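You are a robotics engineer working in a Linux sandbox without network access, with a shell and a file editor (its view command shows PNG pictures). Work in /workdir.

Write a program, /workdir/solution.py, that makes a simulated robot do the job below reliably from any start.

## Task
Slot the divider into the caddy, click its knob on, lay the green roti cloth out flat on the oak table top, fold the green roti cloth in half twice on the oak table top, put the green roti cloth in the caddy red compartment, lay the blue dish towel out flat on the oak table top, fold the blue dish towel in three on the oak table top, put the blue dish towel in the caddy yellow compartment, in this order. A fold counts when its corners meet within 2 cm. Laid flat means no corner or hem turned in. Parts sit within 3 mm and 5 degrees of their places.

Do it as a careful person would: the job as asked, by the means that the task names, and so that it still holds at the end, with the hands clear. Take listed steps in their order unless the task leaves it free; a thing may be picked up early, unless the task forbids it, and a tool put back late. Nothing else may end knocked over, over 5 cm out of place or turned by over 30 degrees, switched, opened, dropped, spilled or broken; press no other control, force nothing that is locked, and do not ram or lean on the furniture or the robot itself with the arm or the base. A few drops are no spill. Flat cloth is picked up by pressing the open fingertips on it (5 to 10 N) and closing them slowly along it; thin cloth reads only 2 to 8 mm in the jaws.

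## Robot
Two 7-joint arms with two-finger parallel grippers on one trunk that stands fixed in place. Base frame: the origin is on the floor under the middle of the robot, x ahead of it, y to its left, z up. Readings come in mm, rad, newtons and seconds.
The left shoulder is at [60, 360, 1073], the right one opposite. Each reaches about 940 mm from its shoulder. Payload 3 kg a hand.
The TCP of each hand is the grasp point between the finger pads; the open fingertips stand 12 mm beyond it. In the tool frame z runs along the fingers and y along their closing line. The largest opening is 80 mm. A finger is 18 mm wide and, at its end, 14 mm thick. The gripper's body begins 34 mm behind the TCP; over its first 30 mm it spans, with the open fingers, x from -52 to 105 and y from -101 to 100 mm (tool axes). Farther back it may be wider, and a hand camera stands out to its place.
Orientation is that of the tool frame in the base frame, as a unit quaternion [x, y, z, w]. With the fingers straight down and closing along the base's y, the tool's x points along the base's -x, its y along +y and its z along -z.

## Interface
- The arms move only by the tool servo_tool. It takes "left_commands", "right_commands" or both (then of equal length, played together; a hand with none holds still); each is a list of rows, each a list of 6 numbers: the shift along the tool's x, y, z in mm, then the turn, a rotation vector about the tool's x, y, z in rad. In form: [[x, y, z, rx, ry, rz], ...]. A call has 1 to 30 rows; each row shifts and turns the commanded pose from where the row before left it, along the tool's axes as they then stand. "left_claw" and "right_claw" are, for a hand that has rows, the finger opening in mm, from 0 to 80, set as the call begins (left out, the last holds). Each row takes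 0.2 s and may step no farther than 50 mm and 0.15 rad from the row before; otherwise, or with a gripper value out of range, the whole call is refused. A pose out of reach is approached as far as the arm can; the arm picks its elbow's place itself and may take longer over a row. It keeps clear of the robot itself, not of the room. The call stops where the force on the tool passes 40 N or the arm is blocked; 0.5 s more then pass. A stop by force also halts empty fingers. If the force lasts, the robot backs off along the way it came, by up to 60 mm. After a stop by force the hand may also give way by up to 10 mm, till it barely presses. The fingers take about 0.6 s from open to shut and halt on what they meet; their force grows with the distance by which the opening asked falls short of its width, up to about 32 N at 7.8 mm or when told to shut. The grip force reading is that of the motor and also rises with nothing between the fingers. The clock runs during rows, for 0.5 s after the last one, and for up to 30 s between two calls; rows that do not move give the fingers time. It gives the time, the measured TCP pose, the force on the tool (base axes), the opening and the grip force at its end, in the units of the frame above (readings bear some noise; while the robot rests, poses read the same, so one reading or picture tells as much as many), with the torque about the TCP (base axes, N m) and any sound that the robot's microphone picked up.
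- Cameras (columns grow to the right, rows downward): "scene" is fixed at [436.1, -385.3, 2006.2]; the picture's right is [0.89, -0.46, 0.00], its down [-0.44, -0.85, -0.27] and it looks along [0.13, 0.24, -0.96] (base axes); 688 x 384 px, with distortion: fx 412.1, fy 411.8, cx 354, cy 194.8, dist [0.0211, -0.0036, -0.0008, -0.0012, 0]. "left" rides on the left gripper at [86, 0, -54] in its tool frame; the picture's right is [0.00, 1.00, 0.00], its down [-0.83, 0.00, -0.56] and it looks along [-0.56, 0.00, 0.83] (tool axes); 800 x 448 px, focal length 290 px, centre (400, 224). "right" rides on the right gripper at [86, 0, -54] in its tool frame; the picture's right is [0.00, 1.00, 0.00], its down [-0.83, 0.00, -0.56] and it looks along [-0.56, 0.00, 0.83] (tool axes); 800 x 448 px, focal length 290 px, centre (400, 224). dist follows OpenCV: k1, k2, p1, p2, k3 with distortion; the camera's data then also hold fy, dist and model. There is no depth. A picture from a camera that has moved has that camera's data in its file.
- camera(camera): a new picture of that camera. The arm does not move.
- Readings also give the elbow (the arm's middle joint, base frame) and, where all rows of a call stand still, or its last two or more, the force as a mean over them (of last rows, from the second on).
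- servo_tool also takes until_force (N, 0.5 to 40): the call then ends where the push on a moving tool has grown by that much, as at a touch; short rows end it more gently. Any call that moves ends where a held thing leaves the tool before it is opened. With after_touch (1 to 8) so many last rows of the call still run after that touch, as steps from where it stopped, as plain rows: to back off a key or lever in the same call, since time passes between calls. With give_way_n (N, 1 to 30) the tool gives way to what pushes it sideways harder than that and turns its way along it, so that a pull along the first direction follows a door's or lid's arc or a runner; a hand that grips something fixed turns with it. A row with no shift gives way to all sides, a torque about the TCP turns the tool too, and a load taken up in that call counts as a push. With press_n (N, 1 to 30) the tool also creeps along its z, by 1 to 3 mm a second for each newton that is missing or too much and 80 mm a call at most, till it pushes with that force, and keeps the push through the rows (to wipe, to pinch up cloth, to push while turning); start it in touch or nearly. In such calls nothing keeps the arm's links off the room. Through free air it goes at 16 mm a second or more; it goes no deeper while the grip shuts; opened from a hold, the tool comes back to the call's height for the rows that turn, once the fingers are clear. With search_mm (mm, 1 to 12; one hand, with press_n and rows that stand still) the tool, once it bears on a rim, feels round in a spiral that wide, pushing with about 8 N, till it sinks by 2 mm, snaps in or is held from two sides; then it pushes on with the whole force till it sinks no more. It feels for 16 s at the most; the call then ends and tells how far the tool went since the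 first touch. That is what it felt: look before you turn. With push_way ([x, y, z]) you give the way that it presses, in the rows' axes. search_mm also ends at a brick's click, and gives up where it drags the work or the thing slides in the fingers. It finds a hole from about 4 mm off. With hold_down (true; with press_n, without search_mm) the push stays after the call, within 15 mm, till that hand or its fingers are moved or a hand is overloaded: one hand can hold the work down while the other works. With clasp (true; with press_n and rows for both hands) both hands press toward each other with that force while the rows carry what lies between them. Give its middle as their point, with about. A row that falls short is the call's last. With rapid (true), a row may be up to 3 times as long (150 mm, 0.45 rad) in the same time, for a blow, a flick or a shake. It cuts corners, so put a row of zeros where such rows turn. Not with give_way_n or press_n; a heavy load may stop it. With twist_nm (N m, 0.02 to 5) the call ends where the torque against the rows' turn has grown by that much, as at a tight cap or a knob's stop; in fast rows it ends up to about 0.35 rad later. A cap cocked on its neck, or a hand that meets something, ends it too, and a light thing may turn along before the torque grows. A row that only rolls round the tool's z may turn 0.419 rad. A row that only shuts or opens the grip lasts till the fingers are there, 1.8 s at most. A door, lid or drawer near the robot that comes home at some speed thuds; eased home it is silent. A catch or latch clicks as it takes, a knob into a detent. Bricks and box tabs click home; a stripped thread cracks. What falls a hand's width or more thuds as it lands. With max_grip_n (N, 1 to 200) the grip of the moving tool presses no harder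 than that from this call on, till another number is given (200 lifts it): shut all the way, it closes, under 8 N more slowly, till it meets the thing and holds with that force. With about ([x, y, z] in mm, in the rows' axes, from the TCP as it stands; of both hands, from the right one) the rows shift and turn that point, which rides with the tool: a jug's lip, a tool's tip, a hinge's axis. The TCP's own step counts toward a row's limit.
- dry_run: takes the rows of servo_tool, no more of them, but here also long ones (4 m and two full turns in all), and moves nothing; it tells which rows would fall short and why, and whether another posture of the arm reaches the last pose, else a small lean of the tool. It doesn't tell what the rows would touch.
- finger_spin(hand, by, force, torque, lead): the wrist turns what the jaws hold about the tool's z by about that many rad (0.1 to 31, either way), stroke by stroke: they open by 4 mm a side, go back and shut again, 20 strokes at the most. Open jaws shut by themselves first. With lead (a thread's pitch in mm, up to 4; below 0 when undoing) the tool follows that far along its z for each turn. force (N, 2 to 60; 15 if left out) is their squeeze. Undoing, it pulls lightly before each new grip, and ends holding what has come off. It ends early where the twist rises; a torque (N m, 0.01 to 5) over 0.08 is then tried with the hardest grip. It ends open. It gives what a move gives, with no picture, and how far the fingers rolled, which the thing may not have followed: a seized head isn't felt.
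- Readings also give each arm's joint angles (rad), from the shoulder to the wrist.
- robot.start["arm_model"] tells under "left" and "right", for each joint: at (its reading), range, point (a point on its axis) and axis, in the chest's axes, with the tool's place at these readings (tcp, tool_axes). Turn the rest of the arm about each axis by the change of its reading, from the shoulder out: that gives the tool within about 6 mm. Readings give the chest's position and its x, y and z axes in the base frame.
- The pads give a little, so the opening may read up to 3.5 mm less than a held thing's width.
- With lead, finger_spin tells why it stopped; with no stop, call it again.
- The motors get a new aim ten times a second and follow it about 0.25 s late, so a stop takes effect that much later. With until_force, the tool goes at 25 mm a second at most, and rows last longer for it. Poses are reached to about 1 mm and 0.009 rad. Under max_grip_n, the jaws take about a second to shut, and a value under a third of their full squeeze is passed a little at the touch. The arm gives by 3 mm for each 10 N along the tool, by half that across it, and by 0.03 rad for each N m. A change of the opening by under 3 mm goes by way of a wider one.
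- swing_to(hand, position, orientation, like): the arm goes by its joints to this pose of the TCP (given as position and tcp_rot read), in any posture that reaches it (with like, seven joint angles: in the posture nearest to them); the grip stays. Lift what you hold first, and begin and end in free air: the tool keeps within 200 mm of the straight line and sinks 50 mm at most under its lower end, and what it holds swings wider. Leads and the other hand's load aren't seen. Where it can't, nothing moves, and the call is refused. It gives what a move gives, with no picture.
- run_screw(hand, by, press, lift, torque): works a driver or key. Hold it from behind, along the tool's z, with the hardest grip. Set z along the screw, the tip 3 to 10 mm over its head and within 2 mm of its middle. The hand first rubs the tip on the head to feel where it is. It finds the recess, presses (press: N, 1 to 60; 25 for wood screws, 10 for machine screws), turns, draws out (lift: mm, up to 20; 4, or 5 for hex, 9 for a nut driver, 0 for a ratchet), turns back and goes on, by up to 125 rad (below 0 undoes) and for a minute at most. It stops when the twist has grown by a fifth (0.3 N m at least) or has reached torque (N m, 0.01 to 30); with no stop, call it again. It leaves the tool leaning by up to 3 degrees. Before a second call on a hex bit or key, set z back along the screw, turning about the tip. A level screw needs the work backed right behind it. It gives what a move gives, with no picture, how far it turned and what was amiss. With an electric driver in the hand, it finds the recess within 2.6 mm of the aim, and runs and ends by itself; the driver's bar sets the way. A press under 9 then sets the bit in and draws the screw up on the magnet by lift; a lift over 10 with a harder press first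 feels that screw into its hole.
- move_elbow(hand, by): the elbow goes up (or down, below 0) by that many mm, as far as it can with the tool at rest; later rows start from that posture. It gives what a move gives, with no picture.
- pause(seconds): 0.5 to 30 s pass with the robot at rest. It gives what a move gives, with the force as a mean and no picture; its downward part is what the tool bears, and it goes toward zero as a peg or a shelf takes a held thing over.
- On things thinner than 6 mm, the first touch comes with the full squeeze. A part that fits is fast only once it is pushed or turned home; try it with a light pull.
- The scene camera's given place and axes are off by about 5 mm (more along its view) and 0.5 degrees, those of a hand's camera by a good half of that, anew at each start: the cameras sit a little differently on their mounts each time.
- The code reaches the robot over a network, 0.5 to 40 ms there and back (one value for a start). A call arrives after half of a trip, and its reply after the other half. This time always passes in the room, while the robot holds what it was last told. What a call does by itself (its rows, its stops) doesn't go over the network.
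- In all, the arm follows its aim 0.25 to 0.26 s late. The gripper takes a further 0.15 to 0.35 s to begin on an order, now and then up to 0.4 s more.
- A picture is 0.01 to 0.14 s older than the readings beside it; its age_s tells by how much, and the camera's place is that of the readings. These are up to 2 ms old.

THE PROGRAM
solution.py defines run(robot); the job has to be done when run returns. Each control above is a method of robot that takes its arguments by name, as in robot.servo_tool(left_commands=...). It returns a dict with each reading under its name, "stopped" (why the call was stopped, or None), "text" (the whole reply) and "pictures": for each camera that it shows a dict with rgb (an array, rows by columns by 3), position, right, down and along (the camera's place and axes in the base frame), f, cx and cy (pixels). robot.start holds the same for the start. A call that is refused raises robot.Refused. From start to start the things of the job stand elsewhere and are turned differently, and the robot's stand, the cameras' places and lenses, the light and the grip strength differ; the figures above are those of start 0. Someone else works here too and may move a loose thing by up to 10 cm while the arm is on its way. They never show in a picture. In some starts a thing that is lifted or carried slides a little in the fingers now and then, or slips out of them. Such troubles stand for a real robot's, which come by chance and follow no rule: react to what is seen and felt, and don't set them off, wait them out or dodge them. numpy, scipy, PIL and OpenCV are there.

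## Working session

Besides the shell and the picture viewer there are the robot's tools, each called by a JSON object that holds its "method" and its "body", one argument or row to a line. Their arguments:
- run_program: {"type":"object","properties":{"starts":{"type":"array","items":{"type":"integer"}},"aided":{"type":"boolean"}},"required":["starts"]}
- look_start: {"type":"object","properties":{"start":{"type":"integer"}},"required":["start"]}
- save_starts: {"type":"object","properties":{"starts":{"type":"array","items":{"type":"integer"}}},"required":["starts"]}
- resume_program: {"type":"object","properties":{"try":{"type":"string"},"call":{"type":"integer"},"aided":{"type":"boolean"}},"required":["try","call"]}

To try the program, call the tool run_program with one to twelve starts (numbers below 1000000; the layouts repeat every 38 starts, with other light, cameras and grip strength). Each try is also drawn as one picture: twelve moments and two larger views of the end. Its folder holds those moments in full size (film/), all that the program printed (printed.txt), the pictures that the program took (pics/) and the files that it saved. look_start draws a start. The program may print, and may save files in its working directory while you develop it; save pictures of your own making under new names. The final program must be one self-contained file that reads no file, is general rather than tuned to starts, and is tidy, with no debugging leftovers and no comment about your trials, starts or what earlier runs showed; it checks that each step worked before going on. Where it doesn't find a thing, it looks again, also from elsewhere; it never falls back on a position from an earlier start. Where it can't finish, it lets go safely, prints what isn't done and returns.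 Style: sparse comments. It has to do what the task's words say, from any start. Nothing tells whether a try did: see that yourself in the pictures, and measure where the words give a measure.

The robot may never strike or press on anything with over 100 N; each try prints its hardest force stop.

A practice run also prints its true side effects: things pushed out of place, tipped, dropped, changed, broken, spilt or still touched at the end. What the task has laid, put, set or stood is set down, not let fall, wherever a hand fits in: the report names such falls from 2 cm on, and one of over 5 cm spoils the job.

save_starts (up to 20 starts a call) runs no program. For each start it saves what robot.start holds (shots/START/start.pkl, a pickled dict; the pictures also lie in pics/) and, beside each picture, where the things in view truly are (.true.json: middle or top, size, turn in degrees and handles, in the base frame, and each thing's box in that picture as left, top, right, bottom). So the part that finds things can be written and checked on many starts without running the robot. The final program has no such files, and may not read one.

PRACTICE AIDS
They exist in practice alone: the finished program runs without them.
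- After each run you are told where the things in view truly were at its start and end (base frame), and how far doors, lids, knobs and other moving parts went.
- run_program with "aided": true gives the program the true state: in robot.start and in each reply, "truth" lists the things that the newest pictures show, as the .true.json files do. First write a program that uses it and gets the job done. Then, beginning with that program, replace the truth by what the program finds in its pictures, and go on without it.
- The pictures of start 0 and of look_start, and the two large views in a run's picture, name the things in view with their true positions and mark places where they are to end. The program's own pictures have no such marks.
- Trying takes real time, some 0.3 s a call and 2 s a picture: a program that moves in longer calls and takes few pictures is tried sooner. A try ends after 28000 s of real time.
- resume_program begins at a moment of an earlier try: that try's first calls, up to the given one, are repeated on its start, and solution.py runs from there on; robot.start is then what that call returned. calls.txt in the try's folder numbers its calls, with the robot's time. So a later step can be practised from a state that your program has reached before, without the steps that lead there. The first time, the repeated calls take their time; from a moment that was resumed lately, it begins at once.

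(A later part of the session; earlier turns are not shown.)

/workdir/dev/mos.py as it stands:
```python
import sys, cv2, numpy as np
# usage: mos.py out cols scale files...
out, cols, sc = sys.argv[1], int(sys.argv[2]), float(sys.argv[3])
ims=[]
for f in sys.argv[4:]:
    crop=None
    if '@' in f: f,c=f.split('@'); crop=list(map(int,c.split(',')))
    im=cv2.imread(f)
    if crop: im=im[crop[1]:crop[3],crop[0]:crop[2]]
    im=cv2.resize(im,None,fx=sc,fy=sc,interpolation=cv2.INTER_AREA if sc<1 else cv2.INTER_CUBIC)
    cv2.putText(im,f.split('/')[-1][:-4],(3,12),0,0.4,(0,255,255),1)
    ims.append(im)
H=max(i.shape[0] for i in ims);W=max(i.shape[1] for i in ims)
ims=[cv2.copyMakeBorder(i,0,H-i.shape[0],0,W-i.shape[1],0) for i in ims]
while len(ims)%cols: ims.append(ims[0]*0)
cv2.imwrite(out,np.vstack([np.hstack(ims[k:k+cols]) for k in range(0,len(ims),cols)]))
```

View /workdir/view/a.png

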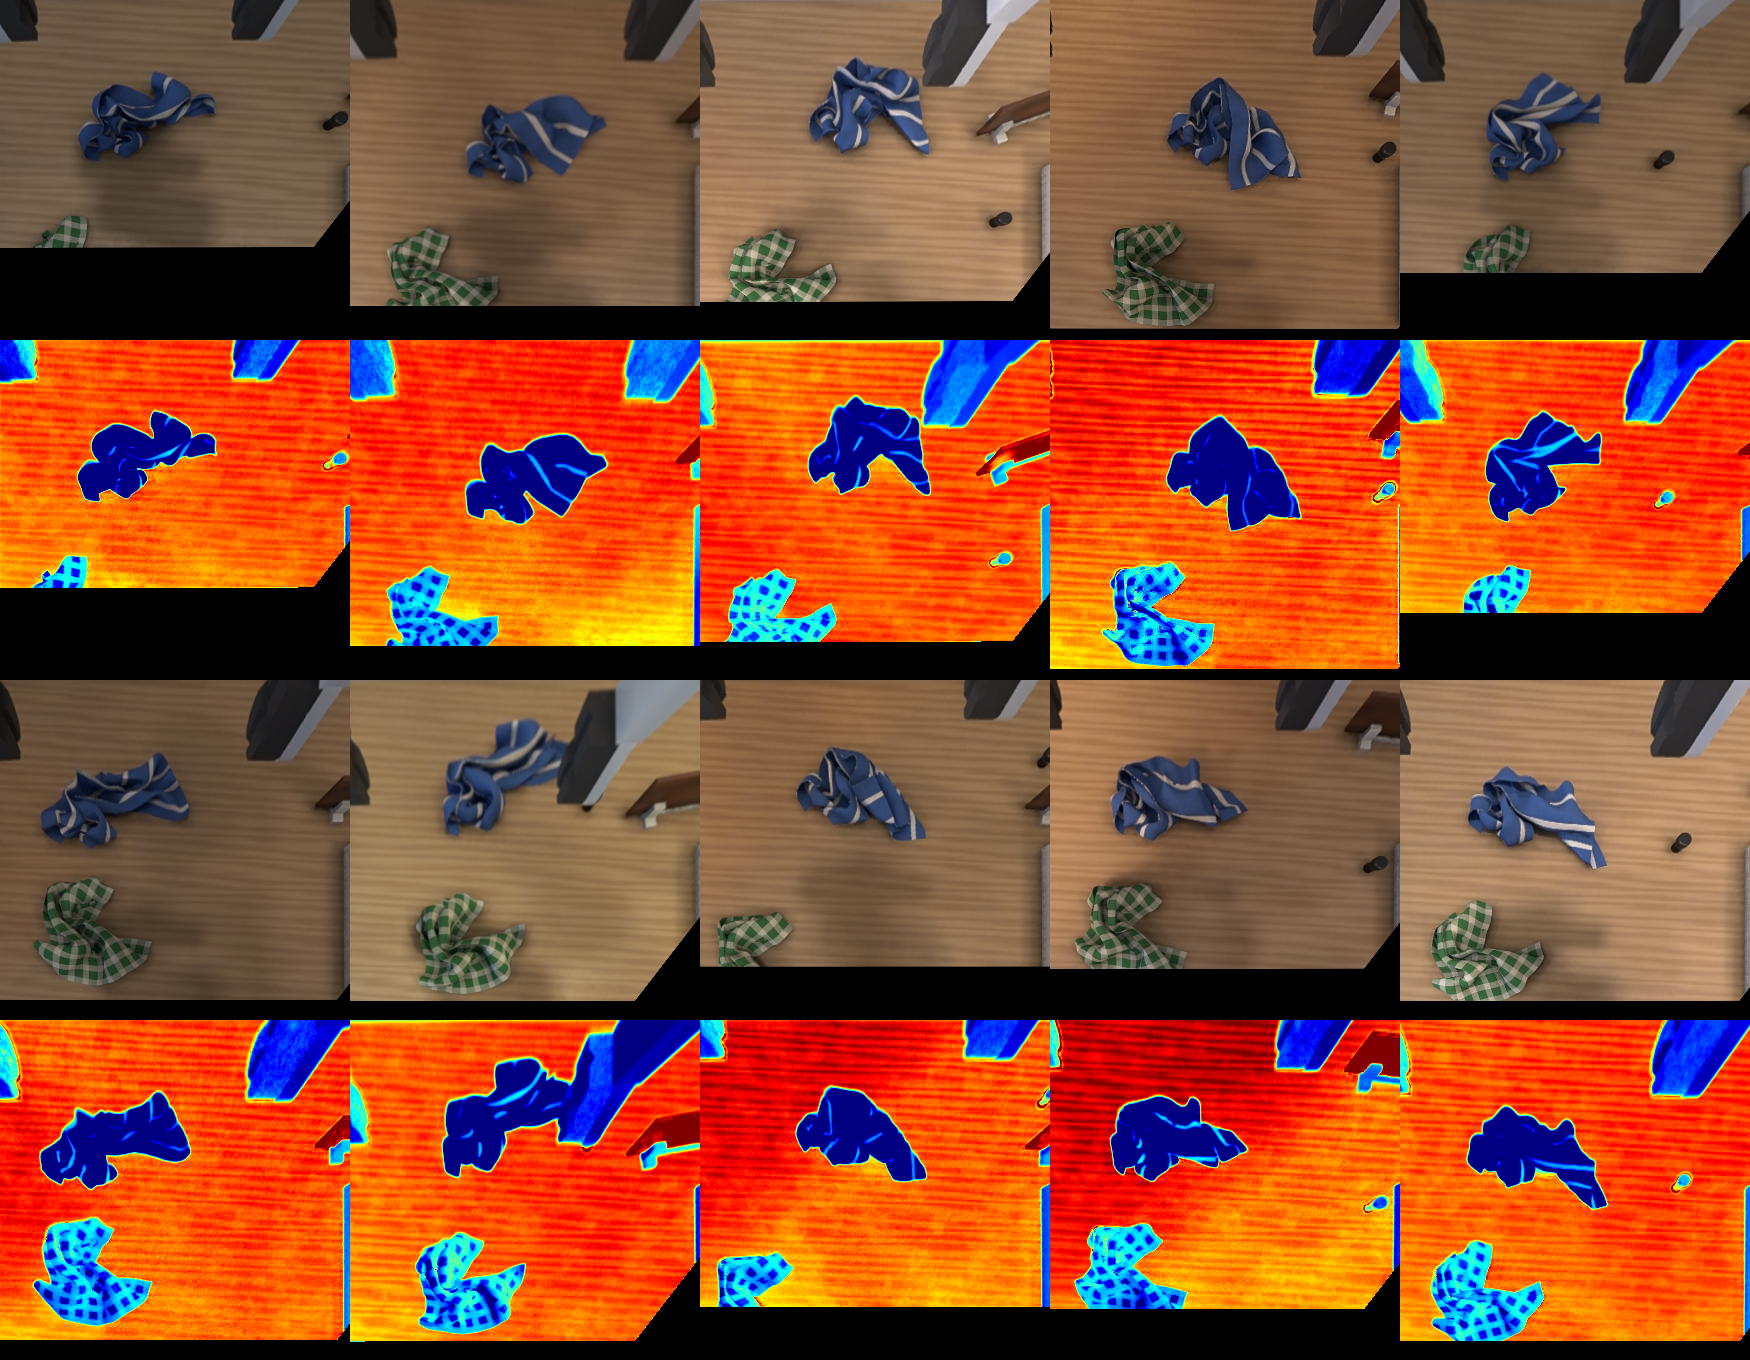

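```bash
cd /workdir
cat > dev/p0_core.py <<'E'
import math

import cv2
import numpy as np
from scipy import ndimage, optimize
from scipy.spatial.transform import Rotation as Rot

HANDS = ('left', 'right')
OTHER = {'left': 'right', 'right': 'left'}
UP = np.array([0.0, 0.0, 1.0])
DOWN = np.diag([-1.0, 1.0, -1.0])
CAMERA_AT = np.array([86.0, 0.0, -54.0])
TIP = 12.0
STRETCH = 708.0


class Trouble(Exception):
    pass


def vec(*a):
    return np.array(a, float)


def at(p, z):
    return vec(p[0], p[1], z)


def norm(v):
    return float(np.linalg.norm(v))


def unit(v):
    return np.asarray(v, float) / (norm(v) + 1e-12)


def heading(v):
    return math.atan2(v[1], v[0])


def way(a):
    return vec(math.cos(a), math.sin(a))


def perp(v):
    return vec(-v[1], v[0])


def wrap(a, period=2 * math.pi):
    return (a + period / 2) % period - period / 2


def turn(axis, angle):
    return Rot.from_rotvec(unit(axis) * angle).as_matrix()


def tool(yaw=0.0, lean=0.0, toward=None):
    """Fingers down, camera looking toward yaw; the fingers then lean to that heading or to `toward`."""
    t = yaw if toward is None else toward
    return turn(vec(math.sin(t), -math.cos(t), 0), lean) @ turn(UP, yaw) @ DOWN


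def yaw_of(R):
    M = R @ DOWN
    return math.atan2(M[1, 0] - M[0, 1], M[0, 0] + M[1, 1])


def disc(r):
    return cv2.getStructuringElement(cv2.MORPH_ELLIPSE, (2 * int(r) + 1,) * 2)


def morph(mask, op, r):
    return cv2.morphologyEx(mask.astype(np.uint8), op, disc(r)) > 0


def blur(img, sigma):
    return cv2.GaussianBlur(img.astype(np.float32), (0, 0), sigma)


class View:
    """A hand camera's picture, with the camera's pose corrected by its mount error."""

    def __init__(self, pic, tcp, width, mount):
        self.rgb = pic['rgb']
        self.f, self.centre = pic['f'], vec(pic['cx'], pic['cy']) - 0.5
        self.told = np.array(pic['position'], float), np.array([pic['right'], pic['down'], pic['along']], float).T
        self.tcp, self.width = tcp, width
        self.remount(mount)

    def remount(self, mount):
        p, A = self.told
        self.origin, self.axes = p + A @ mount[:3], A @ Rot.from_rotvec(mount[3:6]).as_matrix()

    def project(self, P):
        c = (np.asarray(P, float) - self.origin) @ self.axes
        return np.where(c[..., 2:] > 5, self.centre + self.f * c[..., :2] / np.maximum(c[..., 2:], 5), -1e4)

    def ray(self, uv):
        q = (np.asarray(uv, float) - self.centre) / self.f
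        return np.concatenate([q, np.ones_like(q[..., :1])], -1) @ self.axes.T

    def hit(self, uv, z):
        d = self.ray(uv)
        return self.origin + d * (z - self.origin[2]) / np.minimum(d[..., 2:], -1e-3)

    def clear(self, uv):
        """Pixels inside the picture that the fingers do not cover."""
        h, w = self.rgb.shape[:2]
        u, v = uv[..., 0], uv[..., 1]
        side = np.abs(u - self.centre[0])
        free = (v < 290) | (side < 1.35 * self.width - 18) | (side > 1.5 * self.width + 62 + 0.9 * (v - 290))
        return free & (u > 1) & (u < w - 2) & (v > 1) & (v < h - 2)

    def plan(self, lo, hi, z, cell=1.0):
        """The picture laid on the level z: columns run along x from lo, rows along y."""
        X, Y = np.meshgrid(np.arange(lo[0], hi[0], cell), np.arange(lo[1], hi[1], cell))
        uv = self.project(np.dstack([X, Y, np.full_like(X, z)])).astype(np.float32)
        return cv2.remap(self.rgb, uv, None, cv2.INTER_LINEAR), self.clear(uv)


class Arms:
    def __init__(self, robot):
        self.robot = robot
        self.read = robot.start
        self.aim = {h: self.pose(h) for h in HANDS}
        self.mount = {h: np.zeros(6) for h in HANDS}
        chest = np.array(robot.start['chest position'], float)
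        self.shoulder = {h: chest + robot.start['arm_model'][h]['point'][0] for h in HANDS}

    def pose(self, h):
        return np.array(self.read[h + '_position'], float), Rot.from_quat(self.read[h + '_tcp_rot']).as_matrix()

    def width(self, h):
        return self.read[h + '_width']

    def force(self, h):
        return np.array(self.read.get(h + '_mean force', self.read[h + '_ft_force']), float)

    def wrist(self, h, p, R):
        back = p - 207 * R[:, 2]
        out = back - self.shoulder[h]
        return back - 88 * unit(out - R[:, 2] * (out @ R[:, 2]))

    def spare(self, h, p, R):
        """How much reach is left at this pose."""
        d = norm(self.wrist(h, p, R) - self.shoulder[h])
        return min(STRETCH - d, d - 235)

    def roll(self, h, p, R):
        """The last joint's turn away from the middle of its range."""
        middle = -0.785 if h == 'left' else 0.785
        return wrap(yaw_of(R) - heading(p - self.shoulder[h]) - middle)

    def line(self, h, a, b, step=48.0, rows=1):
        (p, R), (q, S) = a, b
        swing = wrap(heading(q - self.shoulder[h]) - heading(p - self.shoulder[h]))
        spin = self.roll(h, q, S) - self.roll(h, p, R) + swing
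        leans = [Rot.from_matrix(M @ (turn(UP, yaw_of(M)) @ DOWN).T).as_rotvec() for M in (R, S)]
        n = max(rows, math.ceil(max(norm(q - p) / step, math.hypot(spin, norm(leans[1] - leans[0])) / 0.135)))
        return [(p + (q - p) * t, Rot.from_rotvec(leans[0] * (1 - t) + leans[1] * t).as_matrix()
                 @ turn(UP, yaw_of(R) + spin * t) @ DOWN) for t in np.arange(1, n + 1) / n]

    def route(self, stops, step=48.0):
        """Row-by-row poses through stops, each a dict of hand: pose; the hands keep pace."""
        now = {h: self.aim[h] for stop in stops for h in stop}
        paths = {h: [] for h in now}
        for stop in stops:
            goal = {**now, **stop}
            n = max(len(self.line(h, now[h], goal[h], step)) for h in now)
            for h in now:
                paths[h] += self.line(h, now[h], goal[h], step, n)
            now = goal
        return paths

    def rows(self, h, path):
        out = []
        for (p, R), (q, S) in zip([self.aim[h]] + path, path):
            out.append([float(v) for v in np.r_[R.T @ (q - p), Rot.from_matrix(R.T @ S).as_rotvec()]])
        return out

    def play(self, paths, claw=None, **options):
        for k in range(0, len(next(iter(paths.values()))), 30):
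            args = dict(options)
            for h, path in paths.items():
                args[h + '_commands'] = self.rows(h, path[k:k + 30])
                opening = claw.get(h) if isinstance(claw, dict) else claw
                if opening is not None and k == 0:
                    args[h + '_claw'] = float(opening)
            self.read = self.robot.servo_tool(**args)
            for h, path in paths.items():
                p, R = path[k:k + 30][-1]
                q, S = self.pose(h)
                if self.read['stopped'] or 'press_n' in options or norm(p - q) > 4:
                    p = q
                self.aim[h] = p, (R if Rot.from_matrix(R.T @ S).magnitude() < 0.025 else S)
            if self.read['stopped']:
                break
        return self.read['stopped']

    def move(self, *stops, step=48.0, **options):
        return self.play(self.route(stops, step), **options)

    def go(self, h, p, R=None, **options):
        return self.move({h: (np.array(p, float), self.aim[h][1] if R is None else R)}, **options)

    def shifted(self, hands, by):
        return {h: (self.aim[h][0] + by, self.aim[h][1]) for h in hands}

    def hold(self, hands, rows=1, **options):
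        return self.play({h: [self.aim[h]] * rows for h in hands}, **options)

    def look(self, h):
        pic = self.robot.camera(camera=h)['pictures'][h]
        return View(pic, self.pose(h), self.width(h), self.mount[h])
E
cat > dev/x4.py <<'E'
import time, pickle
LOG = open('log.txt', 'w')


def log(*a):
    print(*[np.round(x, 1).tolist() if isinstance(x, (np.ndarray, float)) else x for x in a], file=LOG, flush=True)


class Sheet:
    """The outline of a cloth on the table, with its hems."""

    def __init__(self, view, colour, lo, hi, z):
        self.lo = np.array(lo, float)
        img, seen = view.plan(lo, hi, z + 1)
        self.img = img
        L = np.log(img.astype(np.float32) + 4)
        warm, red = blur(L[..., 0] - L[..., 2], 0.8), blur(L[..., 0] - L[..., 1], 0.8)
        oak = seen & (warm > 0.3) & (warm < 0.85) & (red > 0.1) & (red < 0.42)
        warm -= np.median(warm[oak])
        red -= np.median(red[oak])
        dyes = {'green': seen & (red < -0.42) & (warm - red > -0.12), 'blue': seen & (warm < -0.85) & (warm - red < -0.35)}
        dyes = {k: morph(m, cv2.MORPH_OPEN, 1) for k, m in dyes.items()}
        gap = {k: ndimage.distance_transform_edt(~m) if m.any() else np.full(m.shape, 999.0) for k, m in dyes.items()}
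        mine = gap.pop(colour)
        mask = seen & (warm < -0.2) & (mine < 24) & (mine <= gap.popitem()[1])
        mask = ndimage.binary_fill_holes(morph(morph(mask, cv2.MORPH_CLOSE, 2), cv2.MORPH_OPEN, 2))
        labels, n = ndimage.label(mask)
        self.area = 0
        if not n:
            return
        self.mask = labels == 1 + np.argmax(np.bincount(labels.ravel())[1:])
        self.area = int(self.mask.sum())
        self.whole = not (morph(self.mask, cv2.MORPH_DILATE, 3) & ~seen).any()
        self.middle = self.lo + ndimage.center_of_mass(self.mask)[::-1]
        c = max(cv2.findContours(self.mask.astype(np.uint8), cv2.RETR_EXTERNAL, cv2.CHAIN_APPROX_NONE)[0], key=len)[::-1, 0]
        c = ndimage.gaussian_filter1d(c.astype(float), 1.5, axis=0, mode='wrap')
        c = np.vstack([c, c[:1]])
        s = np.r_[0, np.cumsum(np.linalg.norm(np.diff(c, axis=0), axis=1))]
        c = np.stack([np.interp(np.arange(0, s[-1]), s, c[:, k]) for k in (0, 1)], 1)
        self.rim = c + self.lo
        back, ahead = c - np.roll(c, 14, 0), np.roll(c, -14, 0) - c
        self.bend = wrap(np.arctan2(ahead[:, 1], ahead[:, 0]) - np.arctan2(back[:, 1], back[:, 0]))
        t = np.roll(c, -6, 0) - np.roll(c, 6, 0)
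        self.along = t / (np.linalg.norm(t, axis=1, keepdims=True) + 1e-9)
        ink = blur(red if colour == 'green' else warm, 1.0)
        g = cv2.Sobel(ink, cv2.CV_32F, 1, 0) + 1j * cv2.Sobel(ink, cv2.CV_32F, 0, 1)
        weight = np.abs(g) ** 2 * morph(self.mask, cv2.MORPH_ERODE, 5)
        field = weight * np.exp(4j * np.angle(g))
        sigma = 8 if colour == 'green' else 12
        inside = (c + 8 * np.stack([-self.along[:, 1], self.along[:, 0]], 1))[:, ::-1].T
        re, im, tot = (ndimage.map_coordinates(blur(a, sigma), inside, order=1) for a in (field.real, field.imag, weight))
        self.skew = np.abs(wrap(np.arctan2(im, re) / 4 - np.arctan2(t[:, 1], t[:, 0]), math.pi / 2))
        peak = np.abs(self.bend) >= ndimage.maximum_filter1d(np.abs(self.bend), 25, mode='wrap')
        self.kinks = np.flatnonzero(peak & (np.abs(self.bend) > 0.62))
        self.tips = [k for k in self.kinks if self.bend[k] > 0.85]
        self.hems = self.find_hems()

    def squareness(self, k):
        n = len(self.rim)
        sides = [(k + d * np.arange(8, 30)) % n for d in (-1, 1)]
        angle = abs(wrap(heading(self.along[sides[1]].mean(0)) - heading(self.along[sides[0]].mean(0))))
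        skew = np.mean([self.skew[s].mean() for s in sides])
        blunt = max(0.0, angle - self.bend[k])
        return math.exp(-((angle - math.pi / 2) / 0.45) ** 2 - (skew / 0.28) ** 2 - (blunt / 0.4) ** 2)

    def find_hems(self):
        n = len(self.rim)
        good = ndimage.median_filter(self.skew, 25, mode='wrap') < 0.24
        for k in self.tips:
            for d in (-1, 1):
                if good[(k + 14 * d) % n]:
                    good[(k + d * np.arange(15)) % n] = True
        good[self.kinks] = False
        if good.all():
            return []
        first = int(np.argmin(good))
        labels, _ = ndimage.label(np.roll(good, -first))
        return [((s.start + first - 1) % n, s.stop - s.start + 1) for s, in ndimage.find_objects(labels) if s.stop - s.start > 50]

    def draw(self, name, marks=()):
        im = np.ascontiguousarray(np.clip(self.img[:, :, ::-1] * 1.4, 0, 255).astype(np.uint8))
        pt = lambda p: tuple(int(round(v)) for v in p[:2] - self.lo)
        n = len(self.rim)
        for k0, m in self.hems:
            cv2.polylines(im, [np.int32(self.rim[(k0 + np.arange(m)) % n] - self.lo - 3 * np.stack([-self.along[:, 1], self.along[:, 0]], 1)[(k0 + np.arange(m)) % n])], False, (0, 255, 255), 1)
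        for k in self.tips:
            q = self.squareness(k)
            cv2.circle(im, pt(self.rim[k]), int(2 + 8 * q), (0, 0, 255), 1)
        for p in marks:
            cv2.circle(im, pt(p), 4, (255, 0, 255), -1)
        cv2.imwrite(name + '.png', np.ascontiguousarray(im.transpose(1, 0, 2)[::-1, ::-1]))


class Exp:
    def __init__(self, robot):
        self.a = Arms(robot)
        self.robot = robot
        T = {t['name']: t for t in robot.start['truth']}
        self.tc = np.array(T['oak table top']['top'][:2])
        self.z = 730.0
        self.n = 0

    def say(self, tag):
        r = self.a.read
        log(tag, 't', r['clock'], [l for l in r['text'].split('\n') if not l.startswith(('left_', 'right_', 'chest', 'clock')) and 'joints allow' not in l],
            *[(h[0], r[h + '_position'], r[h + '_ft_force'], r[h + '_width']) for h in HANDS])

    def survey(self, colour, xy):
        a = self.a
        for k in range(3):
            R = tool(0, -0.35)
            p = at(xy, self.z + 430) - R @ CAMERA_AT
            while a.spare('left', p, R) < 0:
                p[:2] -= 10 * unit(p[:2] - a.shoulder['left'][:2])
            park = {'right': (vec(450, -330, 980), tool(0.8))}
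            a.move({h: (at(a.aim[h][0], max(860, a.aim[h][0][2])), a.aim[h][1]) for h in HANDS}, {'left': (p, R), **park}, claw=80)
            v = a.look('left')
            s = Sheet(v, colour, self.tc + vec(-338, -135), self.tc + vec(338, 545), self.z)
            if s.whole:
                break
            xy = s.middle
        self.n += 1
        pickle.dump((v.__dict__, colour, self.tc), open('v%02d.pkl' % self.n, 'wb'))
        return s

    def pinch(self, grips, opening=26):
        a = self.a
        over = lambda dz: {h: (at(p, self.z + TIP + dz), R) for h, (p, R) in grips.items()}
        a.move(over(130), over(45), over(9), claw=opening)
        self.say('over')
        a.move(over(3), step=6, until_force=4)
        a.hold(grips, 2, press_n=7)
        self.say('press')
        a.hold(grips, 6, claw=0, press_n=7)
        self.say('pinch')

    def lay(self, hands, start, along, hang, span=0.0):
        a = self.a
        def stop(d, z):
            out = {}
            for h in hands:
                side = 1 if h == 'left' else -1
                out[h] = (at(start + along * d + vec(0, side * span / 2), self.z + TIP + z), tool(-side * math.pi / 2) if span else a.aim[h][1])
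            return out
        a.move(stop(-15, hang + 35), step=35)
        if span:
            a.move({h: (a.aim[h][0] + vec(0, 15 if h == 'left' else -15, 0), a.aim[h][1]) for h in hands}, step=4, until_force=2.5)
            self.say('stretch')
            span = norm(a.pose('left')[0] - a.pose('right')[0]) - 2
            log('span', span)
        else:
            a.hold(hands, 3)
        self.robot.camera(camera='scene')
        arc = [stop(15 + (hang + 5) * math.sin(t) ** 1.35, 6 + (hang - 12) * math.cos(t) ** 1.35) for t in np.linspace(0, math.pi / 2, 14)[:-1]]
        a.move(*arc, stop(hang + 25, 6))
        self.say('laid')
        a.hold(hands, 2, claw=36)

    def run(self, colour, xy, size, tries):
        a = self.a
        for k in range(tries):
            s = self.survey(colour, xy)
            n = len(s.rim)
            box = cv2.minAreaRect(s.rim.astype(np.float32))
            log('survey', self.n, colour, 'area', s.area, 'box', np.array(box[1]), 'hems', s.hems, 'tips', [(int(k), round(s.squareness(k), 2)) for k in s.tips])
            print(colour, k, s.area, np.round(box[1]), end='; ')
            if k == tries - 1 or (s.area > 0.96 * box[1][0] * box[1][1] and s.area > 60000):
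                s.draw('s%02d' % self.n)
                return s
            best = None
            for k0, m in s.hems:
                if m < 170:
                    continue
                ends = [(k0 + 15) % n, (k0 + m - 15) % n]
                pts = [s.rim[e] + 7 * perp(s.along[e]) for e in ends]
                dirs = [s.along[(ends[0] + 5) % n], -s.along[(ends[1] - 5) % n]]
                score = m + sum(60 * s.squareness(e % n) for e in (k0, k0 + m))
                for hs in (HANDS, HANDS[::-1]):
                    grips = {h: (p, tool(heading(d))) for h, p, d in zip(hs, pts, dirs)}
                    gap = grips['left'][0] - grips['right'][0]
                    if gap[1] < -20 or norm(gap) < 135 + 70 * abs(unit(gap)[0]) or min(a.spare(h, at(p, 742), R) for h, (p, R) in grips.items()) < 0:
                        continue
                    if min(p[1] for p in pts) < self.tc[1] - 30:
                        continue
                    if best is None or score > best[0]:
                        best = score, grips, m - 30
            if best:
                _, grips, span = best
                s.draw('s%02d' % self.n, [p for p, R in grips.values()])
                self.pinch(grips)
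                hang = size[0] if span > size[0] else size[1]
                a.move(a.shifted(HANDS, UP * (hang + 30)), step=35)
                self.say('lifted')
                start = self.tc + vec(-320, -15 + max(span, 250) / 2)
                self.lay(HANDS, start, vec(1, 0), hang - 10, span - 10)
                xy = start + vec(hang / 2, 0)
            else:
                far = lambda k: norm(s.rim[k] - s.middle)
                ks = sorted(s.tips, key=lambda k: -(s.squareness(k) + far(k) / 200))
                for k in ks:
                    inward = unit(s.rim[(k + 20) % n] + s.rim[k - 20] - 2 * s.rim[k])
                    p = s.rim[k] + 18 * inward
                    R = min((tool(heading(inward) + d) for d in (0, math.pi)), key=lambda R: abs(a.roll('left', at(p, 742), R)))
                    if a.spare('left', at(p, 742), R) > 0:
                        break
                s.draw('s%02d' % self.n, [p])
                self.pinch({'left': (p, R)}, 34)
                hang = math.hypot(*size) - 30
                a.move(a.shifted(['left'], UP * (hang + 30)), step=35)
                self.say('lifted')
                start = self.tc + vec(-170, -20)
                self.lay(['left'], start, vec(0, 1), hang - 10)
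                xy = start + vec(0, hang / 2)


def run(robot):
    e = Exp(robot)
    t0 = time.time()
    r = robot.dry_run(left_commands=[[0, 0, 100, 0, 0, 0]], right_commands=[[-600, 0, 0, 0, 0, 0]])
    log(r)
    e.run('green', e.tc + vec(-190, 370), (275, 275), 5)
    print('real', time.time() - t0)
E
cat dev/p0_core.py dev/x4.py > solution.py
```

```text
(no output)
```

{"method": "run_program", "body": {
  "starts": [0,2,3,4,5,8,21,30],
  "aided": true
}}

```text
start 0: the program ran to its end; ended at 105 s after 51 calls; force stops 0; side effects: none; picture: runs/007_start0/film.png
truly, at the start (base frame, mm): caddy divider middle [790.0, -328.0, 767.0], turned -12.0 degrees; divider knob middle [767.0, -152.0, 742.0], turned -93.0 degrees; green roti cloth middle [480.0, 359.0, 746.0]; oak table top top [680.0, -50.0, 730.0], turned -90.0 degrees; caddy red compartment top [530.0, -467.0, 736.0], turned -90.0 degrees; blue dish towel middle [772.0, 228.0, 751.0]; caddy yellow compartment top [530.0, -280.0, 736.0], turned -90.0 degrees; linen caddy middle [530.0, -378.0, 755.0], turned -90.0 degrees
truly, at the end (base frame, mm): caddy divider middle [790.0, -328.0, 767.0], turned -12.0 degrees; divider knob middle [767.0, -152.0, 742.0], turned -93.0 degrees; green roti cloth middle [520.0, 168.0, 740.0]; oak table top top [680.0, -50.0, 730.0], turned -90.0 degrees; caddy red compartment top [530.0, -467.0, 736.0], turned -90.0 degrees; blue dish towel middle [772.0, 228.0, 751.0]; caddy yellow compartment top [530.0, -280.0, 736.0], turned -90.0 degrees; linen caddy middle [530.0, -378.0, 755.0], turned -90.0 degrees; divider holder middle [790.0, -328.0, 741.0], turned -102.0 degrees
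green 0 31823 [208. 243.]; green 1 21618 [300.  98.]; green 2 24425 [136. 245.]; green 3 30055 [147. 346.]; green 4 28848 [341. 140.]; real 351.38014698028564

start 2: the program ran to its end; ended at 94 s after 51 calls; force stops 0; side effects: none; picture: runs/007_start2/film.png
truly, at the start (base frame, mm): caddy divider middle [736.0, -348.0, 767.0], turned -2.0 degrees; divider knob middle [766.0, -163.0, 742.0], turned -95.0 degrees; green roti cloth middle [488.0, 326.0, 748.0]; oak table top top [680.0, -50.0, 730.0], turned -90.0 degrees; caddy red compartment top [530.0, -467.0, 736.0], turned -90.0 degrees; blue dish towel middle [746.0, 284.0, 749.0]; caddy yellow compartment top [530.0, -280.0, 736.0], turned -90.0 degrees; linen caddy middle [530.0, -378.0, 755.0], turned -90.0 degrees; divider holder middle [736.0, -348.0, 741.0], turned -92.0 degrees
truly, at the end (base frame, mm): caddy divider middle [736.0, -348.0, 767.0], turned -2.0 degrees; divider knob middle [766.0, -163.0, 742.0], turned -95.0 degrees; green roti cloth middle [489.0, 175.0, 741.0]; oak table top top [680.0, -50.0, 730.0], turned -90.0 degrees; caddy red compartment top [530.0, -467.0, 736.0], turned -90.0 degrees; blue dish towel middle [746.0, 284.0, 749.0]; caddy yellow compartment top [530.0, -280.0, 736.0], turned -90.0 degrees; linen caddy middle [530.0, -378.0, 755.0], turned -90.0 degrees; divider holder middle [736.0, -348.0, 741.0], turned -92.0 degrees
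green 0 26305 [215. 193.]; green 1 36066 [364. 146.]; green 2 24913 [322. 118.]; green 3 34817 [129. 366.]; green 4 29264 [375. 104.]; real 319.56128692626953

start 3: the program ran to its end; ended at 97 s after 51 calls; force stops 1, the hardest at 40 N; side effects: none; picture: runs/007_start3/film.png
truly, at the start (base frame, mm): caddy divider middle [824.0, -290.0, 767.0], turned 1.0 degrees; divider knob middle [891.0, -233.0, 742.0], turned -30.0 degrees; green roti cloth middle [514.0, 340.0, 749.0]; oak table top top [730.0, -50.0, 730.0], turned -90.0 degrees; caddy red compartment top [580.0, -467.0, 736.0], turned -90.0 degrees; blue dish towel middle [775.0, 154.0, 747.0]; caddy yellow compartment top [580.0, -280.0, 736.0], turned -90.0 degrees; linen caddy middle [580.0, -378.0, 755.0], turned -90.0 degrees; divider holder middle [824.0, -290.0, 741.0], turned -89.0 degrees
truly, at the end (base frame, mm): caddy divider middle [824.0, -290.0, 767.0], turned 1.0 degrees; divider knob middle [891.0, -233.0, 742.0], turned -30.0 degrees; green roti cloth middle [565.0, 166.0, 741.0]; oak table top top [730.0, -50.0, 730.0], turned -90.0 degrees; caddy red compartment top [580.0, -467.0, 736.0], turned -90.0 degrees; blue dish towel middle [775.0, 154.0, 747.0]; caddy yellow compartment top [580.0, -280.0, 736.0], turned -90.0 degrees; linen caddy middle [580.0, -378.0, 755.0], turned -90.0 degrees; divider holder middle [824.0, -290.0, 741.0], turned -89.0 degrees
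green 0 26665 [220. 185.]; green 1 27240 [131. 327.]; green 2 23448 [132. 278.]; green 3 38052 [148. 380.]; green 4 25044 [392.  93.]; real 322.3095462322235

start 4: the program ran to its end; ended at 97 s after 51 calls; force stops 1, the hardest at 40 N; side effects: none; picture: runs/007_start4/film.png
truly, at the start (base frame, mm): caddy divider middle [688.0, -251.0, 767.0], turned 4.0 degrees; divider knob middle [891.0, -215.0, 742.0], turned 141.0 degrees; green roti cloth middle [405.0, 388.0, 747.0]; oak table top top [630.0, 0.0, 730.0], turned -90.0 degrees; blue dish towel middle [793.0, 269.0, 747.0]; caddy yellow compartment top [480.0, -230.0, 736.0], turned -90.0 degrees; divider holder middle [688.0, -251.0, 741.0], turned -86.0 degrees; linen caddy middle [480.0, -328.0, 755.0], turned -90.0 degrees
truly, at the end (base frame, mm): caddy divider middle [688.0, -251.0, 767.0], turned 4.0 degrees; divider knob middle [891.0, -215.0, 742.0], turned 141.0 degrees; green roti cloth middle [457.0, 250.0, 736.0]; oak table top top [630.0, 0.0, 730.0], turned -90.0 degrees; caddy red compartment top [480.0, -417.0, 736.0], turned -90.0 degrees; blue dish towel middle [793.0, 269.0, 747.0]; caddy yellow compartment top [480.0, -230.0, 736.0], turned -90.0 degrees; linen caddy middle [480.0, -328.0, 755.0], turned -90.0 degrees; divider holder middle [688.0, -251.0, 741.0], turned -86.0 degrees
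green 0 32330 [220. 228.]; green 1 33454 [155. 340.]; green 2 37749 [169. 348.]; green 3 35338 [340. 169.]; green 4 47134 [266. 233.]; real 248.74144792556763

start 5: the program ran to its end; ended at 106 s after 51 calls; force stops 0; side effects: none; picture: runs/007_start5/film.png
truly, at the start (base frame, mm): caddy divider middle [713.0, -208.0, 767.0], turned 4.0 degrees; divider knob middle [868.0, -225.0, 742.0], turned 97.0 degrees; green roti cloth middle [453.0, 317.0, 751.0]; oak table top top [630.0, 0.0, 730.0], turned -90.0 degrees; caddy red compartment top [480.0, -417.0, 736.0], turned -90.0 degrees; blue dish towel middle [770.0, 308.0, 749.0]; caddy yellow compartment top [480.0, -230.0, 736.0], turned -90.0 degrees; linen caddy middle [480.0, -328.0, 755.0], turned -90.0 degrees; divider holder middle [713.0, -208.0, 741.0], turned -86.0 degrees
truly, at the end (base frame, mm): caddy divider middle [713.0, -208.0, 767.0], turned 4.0 degrees; divider knob middle [868.0, -225.0, 742.0], turned 97.0 degrees; green roti cloth middle [445.0, 210.0, 739.0]; oak table top top [630.0, 0.0, 730.0], turned -90.0 degrees; caddy red compartment top [480.0, -417.0, 736.0], turned -90.0 degrees; blue dish towel middle [770.0, 308.0, 749.0]; caddy yellow compartment top [480.0, -230.0, 736.0], turned -90.0 degrees; linen caddy middle [480.0, -328.0, 755.0], turned -90.0 degrees; divider holder middle [713.0, -208.0, 741.0], turned -86.0 degrees
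green 0 19850 [144. 231.]; green 1 27778 [315. 134.]; green 2 24708 [274. 142.]; green 3 26997 [349. 110.]; green 4 30970 [404. 120.]; real 356.67132687568665

start 8: the program ran to its end; ended at 101 s after 51 calls; force stops 0; side effects: none; picture: runs/007_start8/film.png
truly, at the start (base frame, mm): caddy divider middle [769.0, -218.0, 767.0], turned 3.0 degrees; divider knob middle [871.0, -135.0, 742.0], turned -139.0 degrees; green roti cloth middle [511.0, 290.0, 747.0]; oak table top top [680.0, -50.0, 730.0], turned -90.0 degrees; caddy red compartment top [530.0, -467.0, 736.0], turned -90.0 degrees; blue dish towel middle [784.0, 245.0, 745.0]; caddy yellow compartment top [530.0, -280.0, 736.0], turned -90.0 degrees; linen caddy middle [530.0, -378.0, 755.0], turned -90.0 degrees; divider holder middle [769.0, -218.0, 741.0], turned -87.0 degrees
truly, at the end (base frame, mm): caddy divider middle [769.0, -218.0, 767.0], turned 3.0 degrees; divider knob middle [871.0, -135.0, 742.0], turned -139.0 degrees; green roti cloth middle [477.0, 102.0, 738.0]; oak table top top [680.0, -50.0, 730.0], turned -90.0 degrees; caddy red compartment top [530.0, -467.0, 736.0], turned -90.0 degrees; blue dish towel middle [784.0, 245.0, 745.0]; caddy yellow compartment top [530.0, -280.0, 736.0], turned -90.0 degrees; linen caddy middle [530.0, -378.0, 755.0], turned -90.0 degrees; divider holder middle [769.0, -218.0, 741.0], turned -87.0 degrees
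green 0 32285 [239. 216.]; green 1 34518 [157. 363.]; green 2 35162 [139. 374.]; green 3 32737 [115. 388.]; green 4 25819 [292. 149.]; real 357.79420042037964

start 21: the program ran to its end; ended at 96 s after 51 calls; force stops 2, the hardest at 40 N; side effects: none; picture: runs/007_start21/film.png
truly, at the start (base frame, mm): caddy divider middle [754.0, -296.0, 767.0], turned -4.0 degrees; divider knob middle [855.0, -189.0, 742.0], turned -3.0 degrees; green roti cloth middle [461.0, 388.0, 747.0]; oak table top top [680.0, -50.0, 730.0], turned -90.0 degrees; caddy red compartment top [530.0, -467.0, 736.0], turned -90.0 degrees; blue dish towel middle [787.0, 184.0, 749.0]; caddy yellow compartment top [530.0, -280.0, 736.0], turned -90.0 degrees; linen caddy middle [530.0, -378.0, 755.0], turned -90.0 degrees; divider holder middle [754.0, -296.0, 741.0], turned -94.0 degrees
truly, at the end (base frame, mm): caddy divider middle [754.0, -296.0, 767.0], turned -4.0 degrees; divider knob middle [855.0, -189.0, 742.0], turned -3.0 degrees; green roti cloth middle [542.0, 130.0, 740.0]; oak table top top [680.0, -50.0, 730.0], turned -90.0 degrees; caddy red compartment top [530.0, -467.0, 736.0], turned -90.0 degrees; blue dish towel middle [787.0, 184.0, 749.0]; caddy yellow compartment top [530.0, -280.0, 736.0], turned -90.0 degrees; linen caddy middle [530.0, -378.0, 755.0], turned -90.0 degrees; divider holder middle [754.0, -296.0, 741.0], turned -94.0 degrees
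green 0 29327 [233. 207.]; green 1 32454 [135. 335.]; green 2 25885 [130. 275.]; green 3 26668 [153. 268.]; green 4 29829 [130. 388.]; real 354.64498472213745

start 30: the program ran to its end; ended at 104 s after 51 calls; force stops 1, the hardest at 40 N; side effects: none; picture: runs/007_start30/film.png
truly, at the start (base frame, mm): caddy divider middle [749.0, -257.0, 767.0], turned 1.0 degrees; divider knob middle [879.0, -144.0, 742.0], turned -118.0 degrees; green roti cloth middle [508.0, 381.0, 747.0]; oak table top top [680.0, 0.0, 730.0], turned -90.0 degrees; caddy red compartment top [530.0, -417.0, 736.0], turned -90.0 degrees; blue dish towel middle [771.0, 338.0, 751.0]; caddy yellow compartment top [530.0, -230.0, 736.0], turned -90.0 degrees; linen caddy middle [530.0, -328.0, 755.0], turned -90.0 degrees; divider holder middle [749.0, -257.0, 741.0], turned -89.0 degrees
truly, at the end (base frame, mm): caddy divider middle [749.0, -257.0, 767.0], turned 1.0 degrees; divider knob middle [879.0, -144.0, 742.0], turned -118.0 degrees; green roti cloth middle [511.0, 232.0, 738.0]; oak table top top [680.0, 0.0, 730.0], turned -90.0 degrees; caddy red compartment top [530.0, -417.0, 736.0], turned -90.0 degrees; blue dish towel middle [771.0, 338.0, 751.0]; caddy yellow compartment top [530.0, -230.0, 736.0], turned -90.0 degrees; linen caddy middle [530.0, -328.0, 755.0], turned -90.0 degrees; divider holder middle [749.0, -257.0, 741.0], turned -89.0 degrees
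green 0 27523 [199. 216.]; green 1 29926 [140. 356.]; green 2 32236 [385. 114.]; green 3 32228 [387. 114.]; green 4 28414 [351. 108.]; real 333.7312650680542
```

```bash
cd /workdir; python3 dev/mos.py view/a.png 10 0.5 $(for s in 0 2 3 4 5 8 21 30; do ls runs/007_start$s/s0*.png | sed 's/$/@0,280,680,676/'; done); python3 dev/mos.py view/a.png 5 0.62 $(for s in 0 2 3 4 5 8 21 30; do ls runs/007_start$s/s0*.png | sed 's/$/@60,330,660,676/'; done); head -c 900 runs/007_start0/log.txt; echo; sed -n '2,12p' runs/007_start4/log.txt | cut -c1-300
```

```text
{'stopped': None, 'text': 'right hand would fall short: row 1 (row 1: the arm is stretched; short by 283.0 mm and 0.0 rad; no clear posture reaches the last pose from here)', 'right hand would fall short': 'row 1 (row 1: the arm is stretched; short by 283.0 mm and 0.0 rad; no clear posture reaches the last pose from here)', 'truth': [{'name': 'caddy divider', 'centre': [790.0, -328.0, 767.0], 'size': [8.0, 292.0, 62.0], 'yaw': -12.0, 'tilt': 0, 'foot_top_z': [736.0, 798.0]}, {'name': 'divider knob', 'centre': [767.0, -152.0, 742.0], 'size': [26.0, 26.0, 25.0], 'yaw': -93.0, 'tilt': 0, 'foot_top_z': [730.0, 755.0]}, {'name': 'green roti cloth', 'centre': [480.0, 359.0, 746.0], 'corners': [[342.0, 411.0, 731.0], [449.0, 230.0, 749.0], [586.0, 332.0, 731.0], [523.0, 434.0, 744.0]], 'top_z': 780.0}, {'name': 'oak table top', 'top': [680.0, -50.0, 730.0], 'size': [1100.0, 680.0], 'yaw': -90.0
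survey 1 green area 32330 box [220.0, 227.9] hems [(29, 71), (158, 77), (443, 53), (676, 202)] tips [(29, 0.89), (251, 0.13), (290, 0.01), (353, 0.0), (412, 0.01), (583, 0.69)]
over t 5.3 [] ('l', [408.4, 263.2, 749.9], [-1.1, 0.3, 0.8], 34.1) ('r', [450.7, -331.0, 979.6], [-1.0, -0.1, 0.5], 80.2)
press t 7.4 ['stops so far: 1, the hardest at 40 N', 'stopped in row 2 (left hand): the force on the tool passed its limit at 40 N (the readings are from after the stop); the commanded pose is now the measured one'] ('l', [410.3, 263.2, 743.5], [-1.0, -0.2, 2.8], 34.1) ('r', [450.8, -330.9, 979.5], 
pinch t 10.5 ['stops so far: 1, the hardest at 40 N'] ('l', [410.6, 263.3, 743.5], [0.1, 1.4, 1.7], 2.0) ('r', [450.7, -330.9, 979.5], [-0.5, 0.4, -0.7], 80.2)
lifted t 13.5 ['stops so far: 1, the hardest at 40 N'] ('l', [411.3, 265.0, 1131.0], [0.9, 0.1, -0.8], 2.0) ('r', [450.9, -330.8, 979.5], [-0.4, 0.5, -1.4], 80.2)
laid t 22.7 ['stops so far: 1, the hardest at 40 N'] ('l', [459.7, 353.5, 748.2], [-0.1, -0.5, 2.5], 2.0) ('r', [450.7, -331.0, 979.5], [0.1, -0.3, 0.2], 80.2)
survey 2 green area 33454 box [154.7, 340.2] hems [(472, 76), (548, 81), (629, 226), (855, 69)] tips [(67, 0.07), (398, 0.03), (629, 0.61), (855, 0.82)]
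over t 30.6 ['stops so far: 1, the hardest at 40 N'] ('l', [380.7, 195.9, 751.0], [-0.4, -0.6, -0.4], 26.6) ('r', [500.3, 40.0, 750.0], [0.3, -0.4, 0.5], 25.5)
press t 32.3 ['stops so far: 1, the hardest at 40 N'] ('l', [381.1, 195.7, 744.3], [0.0, 0.4, 4.6], 26.6) ('r', [501.9, 40.3, 743.4], [-1.2, -0.8, 8.7], 25.0)
pinch t 34.4 ['stops so far: 1, the hardest at 40 N'] ('l', [381.4, 195.4, 744.5], [1.1, -0.2, 3.1], 1.5) ('r', [501.7, 40.4, 743.5], [-1.9, -1.4, 8.6], 0.1)
lifted t 36.8 ['stops so far: 1, the hardest at 40 N'] ('l', [383.0, 194.7, 1045.5], [0.1, 0.8, -1.3], 1.5) ('r', [498.1, 39.4, 1043.0], [0.7, -0.3, -0.5], 0.1)
```

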